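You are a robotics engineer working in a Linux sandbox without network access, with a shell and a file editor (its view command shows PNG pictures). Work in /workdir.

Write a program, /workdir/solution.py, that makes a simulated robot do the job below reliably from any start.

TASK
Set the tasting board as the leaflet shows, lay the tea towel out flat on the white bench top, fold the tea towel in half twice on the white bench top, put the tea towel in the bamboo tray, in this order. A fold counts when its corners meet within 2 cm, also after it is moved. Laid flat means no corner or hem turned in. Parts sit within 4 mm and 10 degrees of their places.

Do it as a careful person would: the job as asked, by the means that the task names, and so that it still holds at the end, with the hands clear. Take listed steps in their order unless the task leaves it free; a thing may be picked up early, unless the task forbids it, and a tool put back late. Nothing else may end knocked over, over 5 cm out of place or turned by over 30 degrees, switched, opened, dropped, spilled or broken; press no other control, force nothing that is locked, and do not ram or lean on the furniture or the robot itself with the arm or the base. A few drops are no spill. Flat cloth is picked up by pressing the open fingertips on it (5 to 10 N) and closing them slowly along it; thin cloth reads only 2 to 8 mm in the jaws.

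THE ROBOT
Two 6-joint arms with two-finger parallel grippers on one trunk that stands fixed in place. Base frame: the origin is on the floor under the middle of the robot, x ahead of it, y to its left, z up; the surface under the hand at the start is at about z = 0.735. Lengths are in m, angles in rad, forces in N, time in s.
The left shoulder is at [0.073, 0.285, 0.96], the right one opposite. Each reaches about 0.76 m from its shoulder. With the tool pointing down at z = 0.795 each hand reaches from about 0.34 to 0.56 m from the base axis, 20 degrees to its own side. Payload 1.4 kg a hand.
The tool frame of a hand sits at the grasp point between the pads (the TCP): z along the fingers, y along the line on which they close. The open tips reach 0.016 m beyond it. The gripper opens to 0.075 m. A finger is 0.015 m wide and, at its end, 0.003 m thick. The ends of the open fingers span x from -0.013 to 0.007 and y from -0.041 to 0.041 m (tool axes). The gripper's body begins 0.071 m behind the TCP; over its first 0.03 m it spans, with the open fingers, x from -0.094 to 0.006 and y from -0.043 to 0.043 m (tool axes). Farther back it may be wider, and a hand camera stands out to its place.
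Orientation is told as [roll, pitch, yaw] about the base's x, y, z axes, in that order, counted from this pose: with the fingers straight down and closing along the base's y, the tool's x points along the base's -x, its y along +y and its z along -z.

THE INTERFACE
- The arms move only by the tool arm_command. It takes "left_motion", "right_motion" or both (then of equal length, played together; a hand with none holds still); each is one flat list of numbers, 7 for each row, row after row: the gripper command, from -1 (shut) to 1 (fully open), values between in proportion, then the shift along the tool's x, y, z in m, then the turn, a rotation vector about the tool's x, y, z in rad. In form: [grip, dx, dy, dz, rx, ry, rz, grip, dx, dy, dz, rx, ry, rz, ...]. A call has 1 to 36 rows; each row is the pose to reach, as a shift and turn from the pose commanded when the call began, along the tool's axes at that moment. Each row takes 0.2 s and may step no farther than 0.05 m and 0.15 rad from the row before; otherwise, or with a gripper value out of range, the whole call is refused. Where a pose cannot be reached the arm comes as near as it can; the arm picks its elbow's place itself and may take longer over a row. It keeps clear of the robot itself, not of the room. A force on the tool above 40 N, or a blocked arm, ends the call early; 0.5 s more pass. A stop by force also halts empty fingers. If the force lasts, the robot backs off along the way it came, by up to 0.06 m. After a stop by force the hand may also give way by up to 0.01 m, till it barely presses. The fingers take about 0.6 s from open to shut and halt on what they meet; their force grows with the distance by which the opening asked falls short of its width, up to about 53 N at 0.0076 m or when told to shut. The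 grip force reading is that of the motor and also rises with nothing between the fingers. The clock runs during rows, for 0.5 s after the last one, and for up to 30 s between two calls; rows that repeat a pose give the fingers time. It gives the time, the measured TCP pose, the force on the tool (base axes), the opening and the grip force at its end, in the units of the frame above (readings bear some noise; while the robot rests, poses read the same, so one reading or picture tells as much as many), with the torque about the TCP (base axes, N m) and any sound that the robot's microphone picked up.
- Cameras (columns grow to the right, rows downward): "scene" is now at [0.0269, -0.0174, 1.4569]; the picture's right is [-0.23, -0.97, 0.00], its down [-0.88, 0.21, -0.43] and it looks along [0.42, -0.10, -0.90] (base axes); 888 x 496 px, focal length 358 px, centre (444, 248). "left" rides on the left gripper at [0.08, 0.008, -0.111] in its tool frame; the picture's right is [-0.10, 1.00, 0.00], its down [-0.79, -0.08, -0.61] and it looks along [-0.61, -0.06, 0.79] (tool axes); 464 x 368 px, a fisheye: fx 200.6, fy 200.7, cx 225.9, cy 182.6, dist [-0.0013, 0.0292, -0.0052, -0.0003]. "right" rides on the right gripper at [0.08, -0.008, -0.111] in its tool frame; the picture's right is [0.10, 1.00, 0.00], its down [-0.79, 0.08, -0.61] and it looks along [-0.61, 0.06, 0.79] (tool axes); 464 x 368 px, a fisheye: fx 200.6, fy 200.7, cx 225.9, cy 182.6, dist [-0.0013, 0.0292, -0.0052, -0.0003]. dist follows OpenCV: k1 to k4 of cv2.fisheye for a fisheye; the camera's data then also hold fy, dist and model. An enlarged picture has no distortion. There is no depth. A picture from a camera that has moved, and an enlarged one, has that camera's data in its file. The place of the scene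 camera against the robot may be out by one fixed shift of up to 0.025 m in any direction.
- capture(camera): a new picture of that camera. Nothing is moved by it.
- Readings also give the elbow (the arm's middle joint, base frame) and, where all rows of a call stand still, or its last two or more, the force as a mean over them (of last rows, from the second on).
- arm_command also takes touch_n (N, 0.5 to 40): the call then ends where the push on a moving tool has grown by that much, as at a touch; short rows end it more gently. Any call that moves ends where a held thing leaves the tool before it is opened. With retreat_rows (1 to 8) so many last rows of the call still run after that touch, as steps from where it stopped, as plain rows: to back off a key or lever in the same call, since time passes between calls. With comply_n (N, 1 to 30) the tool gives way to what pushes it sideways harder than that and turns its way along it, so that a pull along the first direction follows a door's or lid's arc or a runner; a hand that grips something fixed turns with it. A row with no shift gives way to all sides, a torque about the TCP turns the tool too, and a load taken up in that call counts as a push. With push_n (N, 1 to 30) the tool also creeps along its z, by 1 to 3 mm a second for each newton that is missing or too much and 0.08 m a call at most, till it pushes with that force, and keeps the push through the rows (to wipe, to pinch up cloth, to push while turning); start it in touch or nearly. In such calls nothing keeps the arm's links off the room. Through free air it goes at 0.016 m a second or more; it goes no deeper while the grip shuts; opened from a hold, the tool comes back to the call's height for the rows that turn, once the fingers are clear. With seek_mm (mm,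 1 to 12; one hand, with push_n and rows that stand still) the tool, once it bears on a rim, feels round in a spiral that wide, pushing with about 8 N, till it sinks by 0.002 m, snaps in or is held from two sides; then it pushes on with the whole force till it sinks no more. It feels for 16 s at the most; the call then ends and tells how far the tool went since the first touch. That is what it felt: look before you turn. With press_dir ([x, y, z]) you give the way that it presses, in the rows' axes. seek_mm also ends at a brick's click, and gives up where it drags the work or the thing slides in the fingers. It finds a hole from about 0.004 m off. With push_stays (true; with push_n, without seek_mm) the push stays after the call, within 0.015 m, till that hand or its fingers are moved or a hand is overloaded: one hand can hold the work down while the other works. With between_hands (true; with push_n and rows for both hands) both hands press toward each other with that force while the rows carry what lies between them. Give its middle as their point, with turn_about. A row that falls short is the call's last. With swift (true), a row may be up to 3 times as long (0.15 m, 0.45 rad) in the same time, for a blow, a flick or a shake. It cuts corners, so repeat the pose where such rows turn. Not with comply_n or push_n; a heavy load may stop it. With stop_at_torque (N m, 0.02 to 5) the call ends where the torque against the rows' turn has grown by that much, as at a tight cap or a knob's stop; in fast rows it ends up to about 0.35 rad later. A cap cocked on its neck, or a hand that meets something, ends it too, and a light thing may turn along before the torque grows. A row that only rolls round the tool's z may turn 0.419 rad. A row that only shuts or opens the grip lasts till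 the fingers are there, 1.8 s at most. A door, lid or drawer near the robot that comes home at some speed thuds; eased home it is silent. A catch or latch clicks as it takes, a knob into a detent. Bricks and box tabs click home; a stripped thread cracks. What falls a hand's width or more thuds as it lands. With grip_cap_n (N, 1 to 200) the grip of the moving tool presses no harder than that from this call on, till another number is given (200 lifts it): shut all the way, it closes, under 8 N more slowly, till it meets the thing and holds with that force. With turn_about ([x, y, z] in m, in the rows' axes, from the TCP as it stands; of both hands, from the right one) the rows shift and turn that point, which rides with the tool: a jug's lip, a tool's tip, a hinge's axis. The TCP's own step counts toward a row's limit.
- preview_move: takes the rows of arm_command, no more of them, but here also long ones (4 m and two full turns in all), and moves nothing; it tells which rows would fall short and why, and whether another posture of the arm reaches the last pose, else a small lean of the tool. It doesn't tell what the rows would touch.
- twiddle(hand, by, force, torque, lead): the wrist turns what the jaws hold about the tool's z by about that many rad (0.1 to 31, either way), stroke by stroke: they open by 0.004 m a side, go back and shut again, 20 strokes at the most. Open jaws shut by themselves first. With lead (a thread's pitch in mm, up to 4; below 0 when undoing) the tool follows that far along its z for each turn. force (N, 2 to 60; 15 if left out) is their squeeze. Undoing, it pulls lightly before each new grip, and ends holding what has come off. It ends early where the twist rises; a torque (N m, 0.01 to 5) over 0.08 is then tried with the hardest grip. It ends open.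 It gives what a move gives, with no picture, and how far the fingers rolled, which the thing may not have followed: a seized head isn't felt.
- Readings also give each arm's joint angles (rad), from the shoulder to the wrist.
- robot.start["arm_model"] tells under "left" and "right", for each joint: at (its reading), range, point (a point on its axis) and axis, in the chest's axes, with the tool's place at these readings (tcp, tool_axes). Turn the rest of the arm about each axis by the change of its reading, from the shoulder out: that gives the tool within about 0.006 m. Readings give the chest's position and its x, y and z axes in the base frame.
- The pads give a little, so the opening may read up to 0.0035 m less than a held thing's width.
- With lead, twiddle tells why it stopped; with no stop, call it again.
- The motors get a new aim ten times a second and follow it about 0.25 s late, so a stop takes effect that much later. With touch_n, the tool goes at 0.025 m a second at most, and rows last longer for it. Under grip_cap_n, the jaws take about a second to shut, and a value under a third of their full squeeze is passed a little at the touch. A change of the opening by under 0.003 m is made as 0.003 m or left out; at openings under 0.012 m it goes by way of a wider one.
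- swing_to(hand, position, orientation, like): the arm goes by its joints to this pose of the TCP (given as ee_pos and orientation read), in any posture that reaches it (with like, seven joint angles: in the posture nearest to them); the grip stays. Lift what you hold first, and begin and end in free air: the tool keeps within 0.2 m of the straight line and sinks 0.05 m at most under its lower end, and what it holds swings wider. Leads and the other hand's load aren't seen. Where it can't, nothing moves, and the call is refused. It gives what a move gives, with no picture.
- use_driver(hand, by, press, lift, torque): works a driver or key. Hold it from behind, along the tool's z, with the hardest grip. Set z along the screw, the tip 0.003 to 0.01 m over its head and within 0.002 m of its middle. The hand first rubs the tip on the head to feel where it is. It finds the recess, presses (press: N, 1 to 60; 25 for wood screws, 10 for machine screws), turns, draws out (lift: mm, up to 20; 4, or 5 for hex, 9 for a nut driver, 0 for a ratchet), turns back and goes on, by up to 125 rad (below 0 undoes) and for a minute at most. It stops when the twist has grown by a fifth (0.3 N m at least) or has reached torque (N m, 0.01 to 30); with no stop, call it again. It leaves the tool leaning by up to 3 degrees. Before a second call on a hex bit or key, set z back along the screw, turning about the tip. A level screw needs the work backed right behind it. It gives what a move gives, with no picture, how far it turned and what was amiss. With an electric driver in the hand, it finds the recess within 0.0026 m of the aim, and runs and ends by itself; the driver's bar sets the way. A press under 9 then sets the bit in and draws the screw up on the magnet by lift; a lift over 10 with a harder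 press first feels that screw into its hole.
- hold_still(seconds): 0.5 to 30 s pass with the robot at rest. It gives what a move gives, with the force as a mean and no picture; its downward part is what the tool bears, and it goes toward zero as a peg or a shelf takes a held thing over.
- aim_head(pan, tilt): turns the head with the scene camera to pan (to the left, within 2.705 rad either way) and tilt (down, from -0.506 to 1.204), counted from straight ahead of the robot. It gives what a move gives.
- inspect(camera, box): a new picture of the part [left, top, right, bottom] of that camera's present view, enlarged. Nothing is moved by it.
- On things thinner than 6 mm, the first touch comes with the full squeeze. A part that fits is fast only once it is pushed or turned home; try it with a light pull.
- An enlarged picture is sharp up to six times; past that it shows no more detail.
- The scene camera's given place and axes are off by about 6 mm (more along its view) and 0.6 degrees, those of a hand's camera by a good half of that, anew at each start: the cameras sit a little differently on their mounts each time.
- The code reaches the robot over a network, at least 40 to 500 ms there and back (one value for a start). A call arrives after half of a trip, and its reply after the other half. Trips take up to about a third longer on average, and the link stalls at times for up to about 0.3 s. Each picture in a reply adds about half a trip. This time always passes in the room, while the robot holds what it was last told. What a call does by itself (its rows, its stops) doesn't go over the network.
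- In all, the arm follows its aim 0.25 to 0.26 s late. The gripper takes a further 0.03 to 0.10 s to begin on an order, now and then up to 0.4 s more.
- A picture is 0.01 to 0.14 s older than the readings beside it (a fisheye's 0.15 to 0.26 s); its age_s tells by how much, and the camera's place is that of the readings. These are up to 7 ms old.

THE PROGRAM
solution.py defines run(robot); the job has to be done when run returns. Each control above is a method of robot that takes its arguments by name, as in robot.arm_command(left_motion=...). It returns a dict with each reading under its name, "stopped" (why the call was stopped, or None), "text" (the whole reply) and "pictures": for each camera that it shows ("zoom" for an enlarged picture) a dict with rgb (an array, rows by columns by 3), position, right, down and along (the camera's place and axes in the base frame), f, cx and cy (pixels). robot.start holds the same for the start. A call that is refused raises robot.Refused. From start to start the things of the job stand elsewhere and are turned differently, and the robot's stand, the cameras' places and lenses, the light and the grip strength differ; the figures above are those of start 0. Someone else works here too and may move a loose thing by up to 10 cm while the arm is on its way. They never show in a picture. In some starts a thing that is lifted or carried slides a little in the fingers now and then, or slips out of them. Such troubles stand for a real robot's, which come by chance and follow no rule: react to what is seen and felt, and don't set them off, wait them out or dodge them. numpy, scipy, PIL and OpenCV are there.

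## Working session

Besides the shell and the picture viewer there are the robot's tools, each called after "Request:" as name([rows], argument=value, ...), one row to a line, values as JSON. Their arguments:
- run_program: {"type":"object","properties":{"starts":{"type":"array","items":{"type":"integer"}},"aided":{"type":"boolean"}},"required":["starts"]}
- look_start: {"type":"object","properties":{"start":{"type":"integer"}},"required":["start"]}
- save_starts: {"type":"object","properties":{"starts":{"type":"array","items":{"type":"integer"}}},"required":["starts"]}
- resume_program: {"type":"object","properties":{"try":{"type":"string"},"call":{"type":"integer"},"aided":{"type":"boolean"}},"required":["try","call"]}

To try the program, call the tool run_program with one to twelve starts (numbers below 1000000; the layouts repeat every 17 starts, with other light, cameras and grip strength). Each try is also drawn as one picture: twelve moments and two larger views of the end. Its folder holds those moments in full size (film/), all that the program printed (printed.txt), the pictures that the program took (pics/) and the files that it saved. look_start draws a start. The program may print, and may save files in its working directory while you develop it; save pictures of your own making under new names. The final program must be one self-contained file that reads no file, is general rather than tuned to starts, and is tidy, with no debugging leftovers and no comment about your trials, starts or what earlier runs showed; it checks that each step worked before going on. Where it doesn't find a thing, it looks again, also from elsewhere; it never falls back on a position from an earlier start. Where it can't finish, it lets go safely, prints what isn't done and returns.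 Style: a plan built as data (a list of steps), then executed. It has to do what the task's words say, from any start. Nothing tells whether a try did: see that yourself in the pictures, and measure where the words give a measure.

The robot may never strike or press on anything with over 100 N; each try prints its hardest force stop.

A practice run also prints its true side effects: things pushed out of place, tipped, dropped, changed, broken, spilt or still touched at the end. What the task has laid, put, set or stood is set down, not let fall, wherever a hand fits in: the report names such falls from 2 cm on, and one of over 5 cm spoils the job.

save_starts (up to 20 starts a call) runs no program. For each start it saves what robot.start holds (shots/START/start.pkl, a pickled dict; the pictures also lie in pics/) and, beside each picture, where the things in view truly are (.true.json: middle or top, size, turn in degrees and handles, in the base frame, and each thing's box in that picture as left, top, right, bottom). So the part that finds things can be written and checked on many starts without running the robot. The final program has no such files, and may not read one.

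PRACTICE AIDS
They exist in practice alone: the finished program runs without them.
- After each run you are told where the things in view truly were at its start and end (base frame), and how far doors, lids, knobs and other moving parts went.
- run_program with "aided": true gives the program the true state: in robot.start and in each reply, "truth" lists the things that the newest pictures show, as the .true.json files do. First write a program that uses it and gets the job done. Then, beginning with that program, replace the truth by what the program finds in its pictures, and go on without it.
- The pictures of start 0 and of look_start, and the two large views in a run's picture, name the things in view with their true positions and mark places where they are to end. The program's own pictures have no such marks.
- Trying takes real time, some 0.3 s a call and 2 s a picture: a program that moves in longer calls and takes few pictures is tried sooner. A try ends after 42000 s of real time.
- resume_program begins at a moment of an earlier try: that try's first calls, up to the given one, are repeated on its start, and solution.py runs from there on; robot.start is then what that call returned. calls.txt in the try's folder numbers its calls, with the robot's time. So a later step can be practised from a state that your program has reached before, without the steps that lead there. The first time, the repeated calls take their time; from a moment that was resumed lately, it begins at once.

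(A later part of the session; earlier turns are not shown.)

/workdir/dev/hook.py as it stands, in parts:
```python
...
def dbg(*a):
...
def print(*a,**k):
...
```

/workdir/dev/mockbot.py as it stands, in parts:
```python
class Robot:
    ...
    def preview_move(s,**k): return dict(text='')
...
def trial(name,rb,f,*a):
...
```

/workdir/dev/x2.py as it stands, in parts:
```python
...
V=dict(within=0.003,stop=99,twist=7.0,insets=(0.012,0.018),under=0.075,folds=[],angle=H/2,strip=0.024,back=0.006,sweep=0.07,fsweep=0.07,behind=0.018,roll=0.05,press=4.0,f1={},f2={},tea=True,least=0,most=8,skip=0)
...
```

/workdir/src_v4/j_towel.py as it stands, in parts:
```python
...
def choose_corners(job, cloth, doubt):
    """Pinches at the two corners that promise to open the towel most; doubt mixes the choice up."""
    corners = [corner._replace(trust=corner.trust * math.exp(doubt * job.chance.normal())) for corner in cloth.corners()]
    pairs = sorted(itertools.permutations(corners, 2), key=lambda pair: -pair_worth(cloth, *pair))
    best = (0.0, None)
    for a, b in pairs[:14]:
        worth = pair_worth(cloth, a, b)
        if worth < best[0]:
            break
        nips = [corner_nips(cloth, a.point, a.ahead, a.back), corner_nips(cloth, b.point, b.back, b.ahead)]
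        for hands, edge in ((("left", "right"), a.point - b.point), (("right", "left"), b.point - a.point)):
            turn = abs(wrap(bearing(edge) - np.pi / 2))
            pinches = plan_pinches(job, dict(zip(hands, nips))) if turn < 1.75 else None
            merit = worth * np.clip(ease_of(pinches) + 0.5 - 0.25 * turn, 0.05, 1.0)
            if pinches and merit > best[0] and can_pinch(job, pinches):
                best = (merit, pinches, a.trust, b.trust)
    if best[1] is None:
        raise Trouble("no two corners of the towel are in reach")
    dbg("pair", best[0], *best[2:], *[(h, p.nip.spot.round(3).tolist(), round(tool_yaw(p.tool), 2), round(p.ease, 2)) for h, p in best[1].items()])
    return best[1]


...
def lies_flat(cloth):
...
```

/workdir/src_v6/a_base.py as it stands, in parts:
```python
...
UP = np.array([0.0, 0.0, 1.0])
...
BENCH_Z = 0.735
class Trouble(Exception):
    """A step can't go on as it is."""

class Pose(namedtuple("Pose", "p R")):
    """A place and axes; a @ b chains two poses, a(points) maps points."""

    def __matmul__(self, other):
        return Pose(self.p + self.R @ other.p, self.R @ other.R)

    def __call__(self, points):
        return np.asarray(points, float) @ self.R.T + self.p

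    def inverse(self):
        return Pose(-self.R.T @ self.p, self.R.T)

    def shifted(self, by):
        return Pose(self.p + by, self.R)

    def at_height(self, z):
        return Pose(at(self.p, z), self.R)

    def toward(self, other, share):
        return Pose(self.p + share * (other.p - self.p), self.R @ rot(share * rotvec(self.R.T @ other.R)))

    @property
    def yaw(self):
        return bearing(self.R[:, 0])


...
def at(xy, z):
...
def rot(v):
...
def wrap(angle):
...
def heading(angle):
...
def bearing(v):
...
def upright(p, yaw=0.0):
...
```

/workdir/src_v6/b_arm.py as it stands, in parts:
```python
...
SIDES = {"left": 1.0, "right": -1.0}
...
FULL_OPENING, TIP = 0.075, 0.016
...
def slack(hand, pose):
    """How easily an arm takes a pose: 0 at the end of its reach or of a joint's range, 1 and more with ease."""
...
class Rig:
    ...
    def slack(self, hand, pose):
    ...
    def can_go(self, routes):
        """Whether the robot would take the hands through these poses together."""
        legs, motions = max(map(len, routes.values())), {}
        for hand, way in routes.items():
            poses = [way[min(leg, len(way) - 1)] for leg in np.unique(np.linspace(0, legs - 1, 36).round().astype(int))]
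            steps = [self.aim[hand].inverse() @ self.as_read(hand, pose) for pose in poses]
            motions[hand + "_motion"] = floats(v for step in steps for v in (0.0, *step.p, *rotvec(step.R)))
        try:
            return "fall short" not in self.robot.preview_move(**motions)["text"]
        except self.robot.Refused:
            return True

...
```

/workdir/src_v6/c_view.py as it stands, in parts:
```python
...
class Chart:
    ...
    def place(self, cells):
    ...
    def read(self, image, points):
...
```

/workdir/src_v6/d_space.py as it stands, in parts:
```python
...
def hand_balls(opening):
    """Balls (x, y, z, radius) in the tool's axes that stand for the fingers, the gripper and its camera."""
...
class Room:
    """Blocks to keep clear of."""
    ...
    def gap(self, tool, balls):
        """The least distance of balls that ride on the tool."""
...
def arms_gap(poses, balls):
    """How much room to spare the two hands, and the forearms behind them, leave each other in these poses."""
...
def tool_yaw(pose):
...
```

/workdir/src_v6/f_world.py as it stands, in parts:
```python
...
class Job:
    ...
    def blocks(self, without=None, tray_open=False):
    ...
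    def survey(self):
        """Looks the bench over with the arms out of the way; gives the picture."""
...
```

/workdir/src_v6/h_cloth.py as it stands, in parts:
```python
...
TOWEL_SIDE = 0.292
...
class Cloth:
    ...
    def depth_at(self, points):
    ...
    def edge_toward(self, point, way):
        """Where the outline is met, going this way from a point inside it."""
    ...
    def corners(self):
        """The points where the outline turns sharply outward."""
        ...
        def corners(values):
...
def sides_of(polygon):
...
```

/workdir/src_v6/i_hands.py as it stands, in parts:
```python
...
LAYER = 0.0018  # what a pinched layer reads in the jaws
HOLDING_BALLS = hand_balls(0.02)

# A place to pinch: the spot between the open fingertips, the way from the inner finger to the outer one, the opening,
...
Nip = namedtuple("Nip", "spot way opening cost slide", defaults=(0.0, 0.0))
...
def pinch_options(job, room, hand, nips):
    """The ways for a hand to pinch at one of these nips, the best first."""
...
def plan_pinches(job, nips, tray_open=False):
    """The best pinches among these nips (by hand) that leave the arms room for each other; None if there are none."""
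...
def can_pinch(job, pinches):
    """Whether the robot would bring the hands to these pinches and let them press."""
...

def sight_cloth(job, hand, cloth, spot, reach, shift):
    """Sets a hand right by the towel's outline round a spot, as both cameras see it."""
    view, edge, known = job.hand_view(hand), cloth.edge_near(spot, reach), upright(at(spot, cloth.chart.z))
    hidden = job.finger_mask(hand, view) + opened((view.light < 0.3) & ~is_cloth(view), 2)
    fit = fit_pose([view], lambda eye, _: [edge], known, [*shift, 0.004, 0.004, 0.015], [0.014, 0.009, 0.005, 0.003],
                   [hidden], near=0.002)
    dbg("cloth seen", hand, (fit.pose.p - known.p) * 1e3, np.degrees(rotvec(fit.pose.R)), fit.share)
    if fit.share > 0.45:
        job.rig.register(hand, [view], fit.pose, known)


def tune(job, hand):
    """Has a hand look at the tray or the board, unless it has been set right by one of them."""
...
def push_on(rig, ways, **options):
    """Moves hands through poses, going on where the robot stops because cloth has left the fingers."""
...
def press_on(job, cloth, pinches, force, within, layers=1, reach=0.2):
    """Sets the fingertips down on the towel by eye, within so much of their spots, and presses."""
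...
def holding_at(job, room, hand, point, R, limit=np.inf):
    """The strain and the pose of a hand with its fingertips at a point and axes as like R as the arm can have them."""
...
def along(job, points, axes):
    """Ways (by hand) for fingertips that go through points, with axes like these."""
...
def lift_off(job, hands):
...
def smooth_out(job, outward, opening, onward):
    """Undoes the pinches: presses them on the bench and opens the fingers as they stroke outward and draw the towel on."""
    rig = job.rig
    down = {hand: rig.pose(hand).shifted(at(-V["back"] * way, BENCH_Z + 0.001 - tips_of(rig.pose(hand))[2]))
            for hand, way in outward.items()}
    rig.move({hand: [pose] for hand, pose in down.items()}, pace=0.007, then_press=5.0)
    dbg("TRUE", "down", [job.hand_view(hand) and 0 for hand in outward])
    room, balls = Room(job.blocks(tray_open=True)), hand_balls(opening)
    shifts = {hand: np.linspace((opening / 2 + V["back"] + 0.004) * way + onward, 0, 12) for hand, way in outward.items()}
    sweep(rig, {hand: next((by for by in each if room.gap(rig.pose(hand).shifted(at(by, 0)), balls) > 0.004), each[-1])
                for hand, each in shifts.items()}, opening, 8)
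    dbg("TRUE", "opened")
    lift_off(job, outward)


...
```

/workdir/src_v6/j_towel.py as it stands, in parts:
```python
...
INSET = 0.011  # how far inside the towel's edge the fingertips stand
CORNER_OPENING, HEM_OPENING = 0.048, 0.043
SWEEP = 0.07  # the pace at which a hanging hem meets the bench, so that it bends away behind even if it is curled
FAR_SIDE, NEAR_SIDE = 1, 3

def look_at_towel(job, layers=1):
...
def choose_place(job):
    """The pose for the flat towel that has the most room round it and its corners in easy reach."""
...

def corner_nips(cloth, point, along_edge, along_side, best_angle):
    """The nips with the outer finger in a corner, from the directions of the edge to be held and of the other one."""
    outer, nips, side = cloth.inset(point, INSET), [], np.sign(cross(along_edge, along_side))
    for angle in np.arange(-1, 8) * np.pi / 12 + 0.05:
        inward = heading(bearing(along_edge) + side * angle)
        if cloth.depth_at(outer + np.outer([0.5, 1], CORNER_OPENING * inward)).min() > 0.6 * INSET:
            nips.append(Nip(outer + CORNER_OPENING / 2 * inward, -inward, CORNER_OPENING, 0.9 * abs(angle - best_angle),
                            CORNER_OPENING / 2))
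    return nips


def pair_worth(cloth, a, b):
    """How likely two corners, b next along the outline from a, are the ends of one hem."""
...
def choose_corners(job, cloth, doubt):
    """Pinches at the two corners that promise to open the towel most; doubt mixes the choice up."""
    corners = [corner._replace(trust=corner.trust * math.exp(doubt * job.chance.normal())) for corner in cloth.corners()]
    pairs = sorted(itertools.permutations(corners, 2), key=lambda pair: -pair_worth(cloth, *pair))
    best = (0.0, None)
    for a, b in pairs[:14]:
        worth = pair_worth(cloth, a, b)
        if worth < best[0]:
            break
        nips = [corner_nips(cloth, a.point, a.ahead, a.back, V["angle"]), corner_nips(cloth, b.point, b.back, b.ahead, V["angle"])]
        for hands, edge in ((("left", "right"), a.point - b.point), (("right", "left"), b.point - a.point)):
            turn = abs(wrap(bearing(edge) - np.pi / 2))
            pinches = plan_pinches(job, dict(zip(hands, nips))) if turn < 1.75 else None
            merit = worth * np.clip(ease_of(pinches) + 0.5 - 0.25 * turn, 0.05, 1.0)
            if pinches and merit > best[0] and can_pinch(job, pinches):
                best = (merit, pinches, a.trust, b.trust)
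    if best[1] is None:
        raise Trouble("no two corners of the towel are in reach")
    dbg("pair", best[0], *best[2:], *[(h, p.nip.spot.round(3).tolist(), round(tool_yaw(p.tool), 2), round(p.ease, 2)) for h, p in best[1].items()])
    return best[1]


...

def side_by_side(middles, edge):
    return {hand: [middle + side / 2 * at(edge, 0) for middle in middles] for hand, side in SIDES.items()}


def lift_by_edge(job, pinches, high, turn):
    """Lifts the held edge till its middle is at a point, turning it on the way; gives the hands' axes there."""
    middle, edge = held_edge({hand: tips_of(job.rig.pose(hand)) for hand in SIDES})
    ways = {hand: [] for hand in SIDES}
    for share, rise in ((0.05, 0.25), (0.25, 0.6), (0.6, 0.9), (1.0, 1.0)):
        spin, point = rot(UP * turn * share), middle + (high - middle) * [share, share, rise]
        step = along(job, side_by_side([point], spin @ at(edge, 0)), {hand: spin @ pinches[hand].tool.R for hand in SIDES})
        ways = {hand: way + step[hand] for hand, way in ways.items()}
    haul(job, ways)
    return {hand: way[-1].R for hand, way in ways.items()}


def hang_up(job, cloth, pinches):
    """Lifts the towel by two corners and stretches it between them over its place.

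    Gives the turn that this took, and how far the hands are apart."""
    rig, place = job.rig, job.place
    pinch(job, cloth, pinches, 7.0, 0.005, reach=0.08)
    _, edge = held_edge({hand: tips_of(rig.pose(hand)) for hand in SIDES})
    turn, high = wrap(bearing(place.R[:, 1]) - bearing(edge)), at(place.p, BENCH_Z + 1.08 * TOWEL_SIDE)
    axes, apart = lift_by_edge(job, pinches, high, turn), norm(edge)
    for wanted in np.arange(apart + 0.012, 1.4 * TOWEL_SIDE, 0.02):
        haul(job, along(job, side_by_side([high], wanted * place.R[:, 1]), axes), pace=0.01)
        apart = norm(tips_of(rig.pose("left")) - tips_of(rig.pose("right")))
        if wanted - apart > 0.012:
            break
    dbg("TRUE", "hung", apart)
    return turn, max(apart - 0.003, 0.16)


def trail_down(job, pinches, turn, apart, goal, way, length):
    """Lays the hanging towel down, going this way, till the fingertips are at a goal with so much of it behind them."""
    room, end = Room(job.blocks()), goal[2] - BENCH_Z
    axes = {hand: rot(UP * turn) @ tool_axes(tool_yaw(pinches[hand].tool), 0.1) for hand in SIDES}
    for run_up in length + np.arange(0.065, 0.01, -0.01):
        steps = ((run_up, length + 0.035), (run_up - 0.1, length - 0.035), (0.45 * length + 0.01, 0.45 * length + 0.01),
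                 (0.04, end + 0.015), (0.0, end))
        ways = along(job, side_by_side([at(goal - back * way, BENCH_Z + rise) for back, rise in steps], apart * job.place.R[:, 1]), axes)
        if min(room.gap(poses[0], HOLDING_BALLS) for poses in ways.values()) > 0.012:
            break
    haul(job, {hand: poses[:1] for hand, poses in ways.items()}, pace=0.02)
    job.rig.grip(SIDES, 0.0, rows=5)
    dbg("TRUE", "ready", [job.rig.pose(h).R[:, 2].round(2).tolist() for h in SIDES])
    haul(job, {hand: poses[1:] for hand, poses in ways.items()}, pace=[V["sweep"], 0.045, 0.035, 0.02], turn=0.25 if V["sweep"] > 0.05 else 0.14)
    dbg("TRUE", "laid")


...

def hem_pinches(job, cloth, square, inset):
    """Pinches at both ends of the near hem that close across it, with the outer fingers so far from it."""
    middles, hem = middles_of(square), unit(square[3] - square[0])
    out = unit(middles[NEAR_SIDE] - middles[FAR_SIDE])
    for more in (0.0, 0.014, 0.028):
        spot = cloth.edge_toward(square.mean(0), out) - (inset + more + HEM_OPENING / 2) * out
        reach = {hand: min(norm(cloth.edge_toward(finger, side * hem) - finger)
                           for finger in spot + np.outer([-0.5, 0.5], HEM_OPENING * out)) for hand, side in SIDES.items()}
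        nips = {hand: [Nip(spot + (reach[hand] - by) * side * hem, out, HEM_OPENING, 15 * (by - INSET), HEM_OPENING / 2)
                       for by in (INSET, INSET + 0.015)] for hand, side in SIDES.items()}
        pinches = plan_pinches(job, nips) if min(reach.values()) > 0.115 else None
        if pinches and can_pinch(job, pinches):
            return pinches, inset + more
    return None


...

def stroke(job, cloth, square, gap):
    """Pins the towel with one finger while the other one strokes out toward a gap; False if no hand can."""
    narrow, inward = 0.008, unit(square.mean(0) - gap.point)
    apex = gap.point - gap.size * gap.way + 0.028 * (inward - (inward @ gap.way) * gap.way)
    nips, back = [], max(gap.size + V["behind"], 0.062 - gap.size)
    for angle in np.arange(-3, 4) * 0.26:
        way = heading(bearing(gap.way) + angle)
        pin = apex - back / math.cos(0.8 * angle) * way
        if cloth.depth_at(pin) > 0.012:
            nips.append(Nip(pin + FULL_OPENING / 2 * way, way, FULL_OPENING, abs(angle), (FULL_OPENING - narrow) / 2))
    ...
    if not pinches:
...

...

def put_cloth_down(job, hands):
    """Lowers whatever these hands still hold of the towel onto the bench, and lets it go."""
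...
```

```bash
cd /workdir/dev; for r in 188 189 190 191 193 194 197 200 201 202; do echo "== $r $(grep -c 'TRUE look' ../runs/018_start$r/dbg.txt) $(grep 'TRUE look' ../runs/018_start$r/dbg.txt | awk '{printf "%s ",$5}')"; grep "PRINT\|STOP" ../runs/018_start$r/dbg.txt | grep -v "left the tool" | cut -c1-170 | head -6; done; python3 - <<'E'
import re
for r in (188,189):
    L=[l for l in open(f'/workdir/runs/018_start{r}/dbg.txt')]
    k=[i for i,l in enumerate(L) if 'no two corners' in l][0]
    print([l[:150] for l in L[:k] if 'TRUE look' in l][-1])
E
```

```text
== 188 20 0.33 0.33 0.33 0.33 0.33 0.55 0.54 0.53 0.55 0.54 0.48 0.47 0.47 0.33 0.33 0.27 0.19 0.19 0.21 0.21 
 328  345.8 PRINT lay the towel out flat: no two corners of the towel are in reach
 333  345.8 PRINT lay the towel out flat: no two corners of the towel are in reach
 338  345.8 PRINT lay the towel out flat: no two corners of the towel are in reach
 343  345.8 PRINT lay the towel out flat: no two corners of the towel are in reach
 404  459.1 PRINT lay the towel out flat: the fingers don't hold the towel
 454  539.6 STOP  ('l', [0.303, 0.039, 0.753], [-0.6, 3.6, 11.2]) ('r', [0.468, -0.077, 0.752], [3.1, 3.5, 10.7]) gap 0.003
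== 189 15 0.31 0.32 0.6 0.3 0.55 0.42 0.42 0.69 0.69 0.69 0.69 0.69 0.69 0.69 0.7 
 358  421.6 STOP  ('l', [0.25, 0.112, 1.018], [0.1, 0.0, 0.1]) ('r', [0.246, -0.123, 1.022], [-2.7, -3.3, -1.9]) gap -0.010
 358  421.6 PRINT lay the towel out flat: right hand out of reach, approached as far as the arm can: row 1 (row 1: the arm would meet the other arm; short by 0.007 m and 
 397  481.5 STOP  ('l', [0.291, 0.083, 0.996], [-1.2, -0.1, -0.5]) ('r', [0.285, -0.093, 1.004], [-3.2, -2.6, -3.6]) gap 0.000
 397  481.5 PRINT lay the towel out flat: right hand out of reach, approached as far as the arm can: row 4 (row 4: the arm would meet the other arm; short by 0.013 m and 
 401  489.4 STOP  ('l', [0.375, 0.079, 0.782], [0.2, -0.3, -2.4]) ('r', [0.36, -0.08, 0.781], [-2.5, -0.9, 0.0]) gap -0.021
 439  550.4 STOP  ('l', [0.258, 0.096, 1.018], [-2.5, 3.7, -4.1]) ('r', [0.26, -0.106, 1.014], [-2.6, -2.0, -1.2]) gap -0.001
== 190 18 0.35 0.36 0.49 0.94 0.96 0.96 0.96 0.98 0.93 0.92 0.97 0.98 0.98 0.47 0.47 0.25 0.25 0.26 
 622  940.6 PRINT spread True 0.98 [275 281 281 284 381 410]
 658 1001.9 PRINT fold_once True 0.47 [  9  18 272 280 286 295]
 686 1049.8 PRINT fold_again True 0.25 [11 17 21 23 34 37]
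 717 1105.2 PRINT put_in_tray True 0.26 [14 30 37 47 62 71]
== 191 18 0.31 0.36 0.7 0.57 0.6 0.64 0.67 0.88 0.75 0.54 0.94 0.93 0.93 0.51 0.51 0.28 0.28 0.24 
 366  399.2 STOP  ('l', [0.323, 0.076, 0.816], [-0.5, -0.6, -2.6]) ('r', [0.313, -0.039, 0.789], [0.2, -0.4, -0.7]) gap -0.006
 366  399.2 PRINT lay the towel out flat: right hand out of reach, approached as far as the arm can: row 2 (row 2: the arm would meet the other arm; short by 0.025 m and 
 367  402.1 STOP  ('l', [0.443, 0.084, 0.827], [4.1, -2.0, -1.1]) ('r', [0.41, -0.031, 0.819], [-0.6, -1.2, -0.9]) gap -0.008
 368  403.0 STOP  ('l', [0.442, 0.083, 0.868], [-3.4, 2.3, -2.4]) ('r', [0.41, -0.03, 0.833], [-0.1, 1.1, -0.8]) gap -0.013
 368  403.0 PRINT lay the towel out flat: right hand out of reach, approached as far as the arm can: row 1 (row 1: the arm would meet the other arm; short by 0.029 m and 
 369  405.0 STOP  ('l', [0.441, 0.081, 0.824], [5.2, -1.6, 0.3]) ('r', [0.399, -0.033, 0.823], [1.9, 2.1, -0.4]) gap -0.011
== 193 15 0.31 0.37 0.37 0.49 0.76 0.75 0.92 0.95 0.98 0.95 0.93 0.59 0.59 0.6 0.62 
 144  156.8 PRINT put the cup 1 in its place: the hand's camera doesn't show the board or the tray clearly
 188  210.4 PRINT put the cup 1 in its place: the hand's camera doesn't show the board or the tray clearly
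 232  265.1 PRINT put the cup 1 in its place: the hand's camera doesn't show the board or the tray clearly
 276  317.7 PRINT put the cup 1 in its place: the hand's camera doesn't show the board or the tray clearly
 470  540.5 PRINT put the cup 3 in its place: the cup doesn't go into its place
 624  753.6 STOP stopped in row 10 (left hand): the arm was blocked (arm near the other arm); the ('l', [0.452, -0.078, 0.756], [-0.1, -0.5, 0.3]) ('r', [0.32, -0.156, 0.
== 194 15 0.33 0.46 0.76 0.84 0.97 0.94 0.81 0.81 0.82 0.82 0.79 0.79 0.79 0.75 0.69 
 407  472.3 STOP  ('l', [0.287, 0.015, 0.762], [0.0, 2.0, 0.7]) ('r', [0.314, -0.177, 0.761], [3.1, 0.7, -1.9]) gap 0.001
 407  472.3 PRINT lay the towel out flat: right hand out of reach, approached as far as the arm can: row 20 (row 20: the arm would meet the other arm; short by 0.007 m an
 410  475.7 STOP  ('l', [0.282, 0.019, 0.763], [-1.2, 1.5, -0.5]) ('r', [0.314, -0.18, 0.779], [0.1, -1.9, -2.0]) gap 0.009
 411  476.7 STOP  ('l', [0.281, 0.019, 0.776], [1.1, -1.2, -2.5]) ('r', [0.318, -0.178, 0.809], [0.1, -0.6, -1.6]) gap 0.004
 411  476.7 PRINT lay the towel out flat: left hand out of reach, approached as far as the arm can: row 1 (row 1: the arm would meet the other arm; short by 0.021 m and 0
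 413  478.6 STOP  ('l', [0.282, 0.019, 0.787], [1.1, -0.1, -0.6]) ('r', [0.318, -0.178, 0.809], [-0.7, -0.7, -1.5]) gap 0.008
== 197 19 0.3 0.34 0.44 0.4 0.39 0.55 0.65 0.53 0.54 0.8 0.72 0.73 0.73 0.71 0.43 0.43 0.25 0.25 0.23 
 486  704.6 STOP  ('l', [0.317, 0.154, 0.766], [0.8, -1.7, 2.6]) ('r', [0.327, 0.008, 0.768], [4.6, 4.1, -2.2]) gap -0.007
 486  704.6 PRINT lay the towel out flat: right hand out of reach, approached as far as the arm can: row 20 (row 20: the arm would meet the other arm; short by 0.004 m an
 489  708.3 STOP  ('l', [0.306, 0.162, 0.759], [-0.9, 0.6, 0.9]) ('r', [0.316, -0.008, 0.774], [2.4, -0.8, -2.9]) gap 0.008
 490  709.5 STOP  ('l', [0.301, 0.166, 0.761], [-0.6, 0.8, -1.1]) ('r', [0.317, 0.001, 0.814], [2.4, 2.0, -1.3]) gap 0.009
 490  709.5 PRINT lay the towel out flat: left hand out of reach, approached as far as the arm can: row 1 (row 1: the arm would meet the other arm; short by 0.034 m and 0
 541  807.8 STOP stopped in row 6 (left hand): the force on the tool passed its limit at 42 N (th ('l', [0.555, 0.19, 0.754], [-3.5, 0.9, 0.6]) ('r', [0.547, -0.052, 0.75
== 200 10 0.32 0.5 0.3 0.39 0.45 0.52 0.92 0.93 0.91 0.93 
  25   17.6 PRINT put the teapot in its place: the hand's camera doesn't show the teapot clearly
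 328  286.9 PRINT put the cup 3 in its place: the cup doesn't go into its place
 453  443.9 STOP  ('l', [0.242, 0.058, 1.019], [1.9, -2.1, 1.2]) ('r', [0.258, -0.132, 1.024], [1.8, 2.4, 2.2]) gap -0.047
 453  443.9 PRINT lay the towel out flat: left hand out of reach, approached as far as the arm can: row 8 (row 8: the arm would meet the other arm; short by 0.004 m and 0
 529  553.7 PRINT lay the towel out flat: the fingers don't hold the towel
 566  600.9 PRINT lay the towel out flat: the fingers don't hold the towel
== 201 19 0.29 0.36 0.35 0.42 0.94 0.94 0.86 0.88 0.92 0.92 0.86 0.86 0.86 0.88 0.5 0.5 0.24 0.24 0.23 
  27   24.3 PRINT put the teapot in its place: the hand's camera doesn't show the teapot clearly
 152  163.2 PRINT put the lid in its place: the lid doesn't sit right
 164  173.5 PRINT put the lid in its place: no loose lid is in view
 172  173.5 PRINT put the lid in its place: no loose lid is in view
 181  173.5 PRINT put the lid in its place: no loose lid is in view
 190  173.5 PRINT put the lid in its place: no loose lid is in view
== 202 18 0.25 0.25 0.45 0.46 0.94 0.96 0.8 0.85 0.83 0.88 0.82 0.75 0.75 0.43 0.43 0.25 0.25 0.23 
  25   26.2 PRINT put the teapot in its place: the hand's camera doesn't show the teapot clearly
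 296  384.8 PRINT lay the towel out flat: the fingers don't hold the towel
 356  500.3 PRINT lay the towel out flat: the fingers don't hold the towel
 565  920.5 STOP  ('l', [0.304, 0.096, 0.758], [-1.7, 0.3, 2.7]) ('r', [0.297, -0.07, 0.762], [-0.7, -0.9, 2.3]) gap 0.014
 565  920.5 PRINT lay the towel out flat: right hand out of reach, approached as far as the arm can: row 1 (row 1: the arm would meet the other arm; short by 0.014 m and 
 611  999.5 PRINT spread True 0.75 [153 209 221 259 287 298]
 328  345.8 TRUE look 0.33 0.782 [[470, -29, 736], [407, -106, 736], [470, -221, 736], [481, -86, 736]]

 565  761.9 TRUE look 0.69 0.774 [[552, 197, 738], [297, 92, 737], [448, -21, 739], [570, -84, 736]]
```

```bash
cd /workdir; python3 - <<'E'
import re
def edit(p,*pairs):
    s=open(p).read()
    for a,b in pairs:
        assert s.count(a)==1,(p,a[:60],s.count(a))
        s=s.replace(a,b)
    open(p,'w').write(s)
def cut(p,a,b,new=''):
    s=open(p).read(); i=s.index(a); j=s.index(b,i) if b else len(s); open(p,'w').write(s[:i]+new+s[j:])
open('dev/ed.py','w').write('''def edit(p,*pairs):
    p='/workdir/'+p; s=open(p).read()
    for a,b in pairs:
        assert s.count(a)==1,(p,a[:60],s.count(a))
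        s=s.replace(a,b)
    open(p,'w').write(s)
def cut(p,a,b,new=''):
    p='/workdir/'+p; s=open(p).read(); i=s.index(a); j=s.index(b,i) if b else len(s); open(p,'w').write(s[:i]+new+s[j:])
''')
edit('src/a_base.py',('''class Pose(namedtuple''','''class Undone(Trouble):
    """What the steps before should have left is not there."""


class Pose(namedtuple'''))
edit('src/b_arm.py',('''            return "fall short" not in self.robot.preview_move(**motions)["text"]
''','''            text = self.robot.preview_move(**motions)["text"]
            dbg("PREVIEW", text[:300] if "fall short" in text else "ok")
            return "fall short" not in text
'''))
edit('src/i_hands.py',('''def sight_cloth(''','''def checked_pinches(job, nips):
    """The best pinches among these nips that the robot would make; None if there are none."""
    for _ in range(4):
        pinches = plan_pinches(job, nips)
        if not pinches or can_pinch(job, pinches):
            return pinches
        alone = [hand for hand, each in pinches.items() if not can_pinch(job, {hand: each})]
        job.failed += [(hand, pinches[hand].tool) for hand in alone or pinches]
    return None


def sight_cloth('''),
('V["back"] * way','BACK * way'),('V["back"] + 0.004','BACK + 0.004'),
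('HOLDING_BALLS = hand_balls(0.02)\n','BACK = 0.006  # how far a pinch goes back inward as it is set down\nHOLDING_BALLS = hand_balls(0.02)\n'))
s=open('src/i_hands.py').read()+'''

def slide_towel(job, cloth, layers, moves):
    """Presses the open fingertips on the towel's middle and slides it by the easiest of these (turn, goal); gives the turn."""
    rig, room, balls, box = job.rig, Room(job.blocks()), hand_balls(FULL_OPENING), cloth.box()
    middle, long = cloth.middle, np.argmax(sides_of(box))
    if cloth.depth_at(middle) < 0.03:
        middle = cloth.inset(middle, min(0.03, 0.9 * cloth.depth.max()))
    nips = [Nip(middle, heading(bearing(box[long - 3] - box[long]) + angle), FULL_OPENING, 0.3 * abs(angle))
            for angle in np.arange(-1, 3) * np.pi / 4]
    options = []
    for hand in SIDES:
        for each, (turn, goal) in itertools.product(pinch_options(job, room, hand, nips), moves):
            way = [upright(at(middle + share * (goal - cloth.middle), 0), share * SLIP * turn) @ each.tool.shifted(at(-middle, 0))
                   for share in (0.25, 0.5, 0.75, 1.0)]
            ease = min(min(rig.slack(hand, pose) / 0.6, room.gap(pose, balls) / 0.012) for pose in way)
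            options.append((min(ease, 1.0) + each.ease if ease > 0 else -np.inf, hand, each, way, turn))
    ease, hand, each, way, turn = max(options, key=lambda option: option[0], default=[-np.inf] * 5)
    if ease == -np.inf:
        raise Trouble("the towel's middle is out of reach")
    dbg("slide", hand, ease, turn, middle, way[-1].p, tool_yaw(each.tool))
    press_on(job, cloth, {hand: each}, 7.0, 0.012, layers)
    push_on(rig, {hand: [pose.at_height(rig.pose(hand).p[2]) for pose in way]}, pace=0.01, turn=0.08, press=7.0)
    dbg("TRUE", "slid", rig.state[hand + "_contact_force"])
    lift_off(job, [hand])
    job.folds = [heading(bearing(way) + turn) for way in job.folds]
'''
s=s.replace("slides it by the easiest of these (turn, goal); gives the turn.","slides it by the easiest of these turns and goals.")
s=s.replace("HOLDING_BALLS = hand_balls(0.02)\n","SLIP = 1.15  # how much farther the fingers turn than the towel that they press on\nHOLDING_BALLS = hand_balls(0.02)\n")
open('src/i_hands.py','w').write(s)

p='src/j_towel.py'
edit(p,('CORNER_OPENING, HEM_OPENING = 0.048, 0.043\n','CORNER_OPENING, HEM_OPENING = 0.048, 0.043\nSTRIP = 0.024  # how far from the hem the outer fingers stand when the towel is taken by it\n'),
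('corner_nips(cloth, a.point, a.ahead, a.back, V["angle"]), corner_nips(cloth, b.point, b.back, b.ahead, V["angle"])','corner_nips(cloth, a.point, a.ahead, a.back), corner_nips(cloth, b.point, b.back, b.ahead)'),
('along_edge, along_side, best_angle)','along_edge, along_side)'),('abs(angle - best_angle)','abs(angle - np.pi / 4)'),
('''    if best[1] is None:
        raise Trouble("no two corners of the towel are in reach")
    dbg("pair", best[0], *best[2:], *[(h, p.nip.spot.round(3).tolist(), round(tool_yaw(p.tool), 2), round(p.ease, 2)) for h, p in best[1].items()])
    return best[1]
''','''    dbg("pair", best[0], *best[2:], *[(h, p.nip.spot.round(3).tolist(), round(tool_yaw(p.tool), 2), round(p.ease, 2)) for h, p in (best[1] or {}).items()])
    return best[1]


def bring_round(job, cloth):
    """Slides the towel to its place, and turns its most promising hem toward the robot."""
    pairs = list(itertools.permutations(cloth.corners(), 2))
    a, b = max(pairs, key=lambda pair: pair_worth(cloth, *pair)) if pairs else (None, None)
    turn = np.clip(wrap(job.place.yaw + np.pi / 2 - bearing(a.point - b.point)), -1.4, 1.4) if pairs else 0.0
    turn += 0.3 * job.chance.normal()
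    slide_towel(job, cloth, 3, [(share * turn, job.place.p[:2]) for share in (1.0, 0.8)])
'''),
('doubt mixes the choice up."""','None if no two are in reach.\n\n    Doubt mixes the choice up."""'),
('''def side_by_side(middles, edge):
    return {hand: [middle + side / 2 * at(edge, 0) for middle in middles] for hand, side in SIDES.items()}
''','''def side_by_side(job, middles, edge, axes):
    """Ways for the hands that hold the ends of an edge; they turn toward parallel where they would come too close."""
    room, ways = Room(job.blocks(tray_open=True)), {hand: [] for hand in SIDES}
    toe = {hand: wrap(bearing(R[:, 1]) - bearing(edge)) for hand, R in axes.items()}
    for middle in middles:
        trials = ({hand: holding_at(job, room, hand, middle + side / 2 * at(edge, 0), rot(-UP * share * toe[hand]) @ axes[hand])[1]
                   for hand, side in SIDES.items()} for share in (0.0, 0.25, 0.5, 0.75, 1.0))
        tried = []
        for poses in trials:
            tried.append((arms_gap(poses, HOLDING_BALLS), poses))
            if tried[-1][0] > 0.008:
                break
        for hand, pose in max(tried, key=lambda trial: trial[0])[1].items():
            ways[hand].append(pose)
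    return ways
'''),
('along(job, side_by_side([point], spin @ at(edge, 0)), {hand: spin @ pinches[hand].tool.R for hand in SIDES})','side_by_side(job, [point], spin @ at(edge, 0), {hand: spin @ pinches[hand].tool.R for hand in SIDES})'),
('along(job, side_by_side([high], wanted * place.R[:, 1]), axes)','side_by_side(job, [high], wanted * place.R[:, 1], axes)'),
('along(job, side_by_side([at(goal - back * way, BENCH_Z + rise) for back, rise in steps], apart * job.place.R[:, 1]), axes)','side_by_side(job, [at(goal - back * way, BENCH_Z + rise) for back, rise in steps], apart * job.place.R[:, 1], axes)'),
('pace=[V["sweep"], 0.045, 0.035, 0.02], turn=0.25 if V["sweep"] > 0.05 else 0.14)','pace=[SWEEP, 0.045, 0.035, 0.02], turn=0.25)'),
('def hem_pinches(job, cloth, square, inset):\n    """Pinches at both ends of the near hem that close across it, with the outer fingers so far from it."""','def hem_pinches(job, cloth, square):\n    """Pinches at both ends of the near hem that close across it, and how far the outer fingers are from it."""'),
('for more in (0.0, 0.014, 0.028):\n        spot = cloth.edge_toward(square.mean(0), out) - (inset + more + HEM_OPENING / 2) * out','for inset in (STRIP, STRIP + 0.014):\n        spot = cloth.edge_toward(square.mean(0), out) - (inset + HEM_OPENING / 2) * out'),
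('''        pinches = plan_pinches(job, nips) if min(reach.values()) > 0.115 else None
        if pinches and can_pinch(job, pinches):
            return pinches, inset + more
    return None
''','''        pinches = checked_pinches(job, nips) if min(reach.values()) > 0.11 else None
        if pinches:
            return pinches, inset
    return None, None
'''))
cut(p,'def stroke(job','def put_cloth_down','''def lies_flat(gaps, leeway):
    """Whether none of these gaps tells of a corner or a hem that is turned in."""
    return all(gap.size < 0.011 + leeway and gap.cut < 0.009 + leeway for gap in gaps)


def spread(job):
    """Lays the towel out flat: by two corners till it is open, then by a hem, over and back, till nothing is turned in."""
    job.survey()
    for hand in SIDES:
        tune(job, hand)
    job.folds, last = [], None
    for attempt in range(20):
        cloth = look_at_towel(job)
        job.place, pinches, action = choose_place(job), None, lay_out if last is turn_over else turn_over
        if cloth.area > (0.65 if last is turn_over else 0.8) * TOWEL_SIDE ** 2:
            square = cloth.square(job.place.yaw, FAR_SIDE if last is turn_over else None)
            gaps = cloth.gaps(square)
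            dbg("GAPS", last and last.__name__, *[f"{g.size * 1e3:.0f}/{g.cut * 1e3:.0f}" for g in gaps], cloth.area / TOWEL_SIDE ** 2)
            if lies_flat(gaps, min(0.0003 * attempt, 0.003)):
                return
            if max(gap.size for gap in gaps) < (0.1 if last is turn_over else 0.06):
                pinches, inset = hem_pinches(job, cloth, square)
        if not pinches:
            action, pinches, inset = lay_out, choose_corners(job, cloth, 0.1 * min(attempt, 4)), INSET
        dbg("LAY", action.__name__, inset if pinches else "bring round")
        if pinches:
            action(job, cloth, pinches, inset)
        else:
            bring_round(job, cloth)
        last = action
    raise Trouble("the towel doesn't come out flat")


''')
E
grep -n "V\[" src/*.py | cut -c1-150
```

```text
src/k_folds.py:64:    pinch(job, cloth, pinches, fold.force, V["within"], fold.layers)
src/k_folds.py:71:    move_held(job, pinches, stages[1:], [V["fsweep"], 0.035, 0.02, 0.012, 0.012], 0.25 if V["fsweep"] > 0.05 else 0.14)
src/k_folds.py:114:    press_on(job, cloth, {hand: each}, V["twist"], 0.012, layers)
src/k_folds.py:115:    push_on(rig, {hand: [pose.at_height(rig.pose(hand).p[2]) for pose in way]}, pace=0.01, turn=0.08, press=V["twist"])
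src/k_folds.py:124:    fold_across(job, cloth, FIRST_FOLD._replace(**V["f1"]), ends.mean(0), unit(ends[1] - ends[0]), (0.009, 0.009))
src/k_folds.py:148:    fold_across(job, cloth, SECOND_FOLD._replace(**V["f2"]), quad.mean(0), out if leftward else -out, V["insets"][::-1] if leftward
src/k_folds.py:179:    sweep(rig, {hand: -V["under"] * out}, opening, 8)
```

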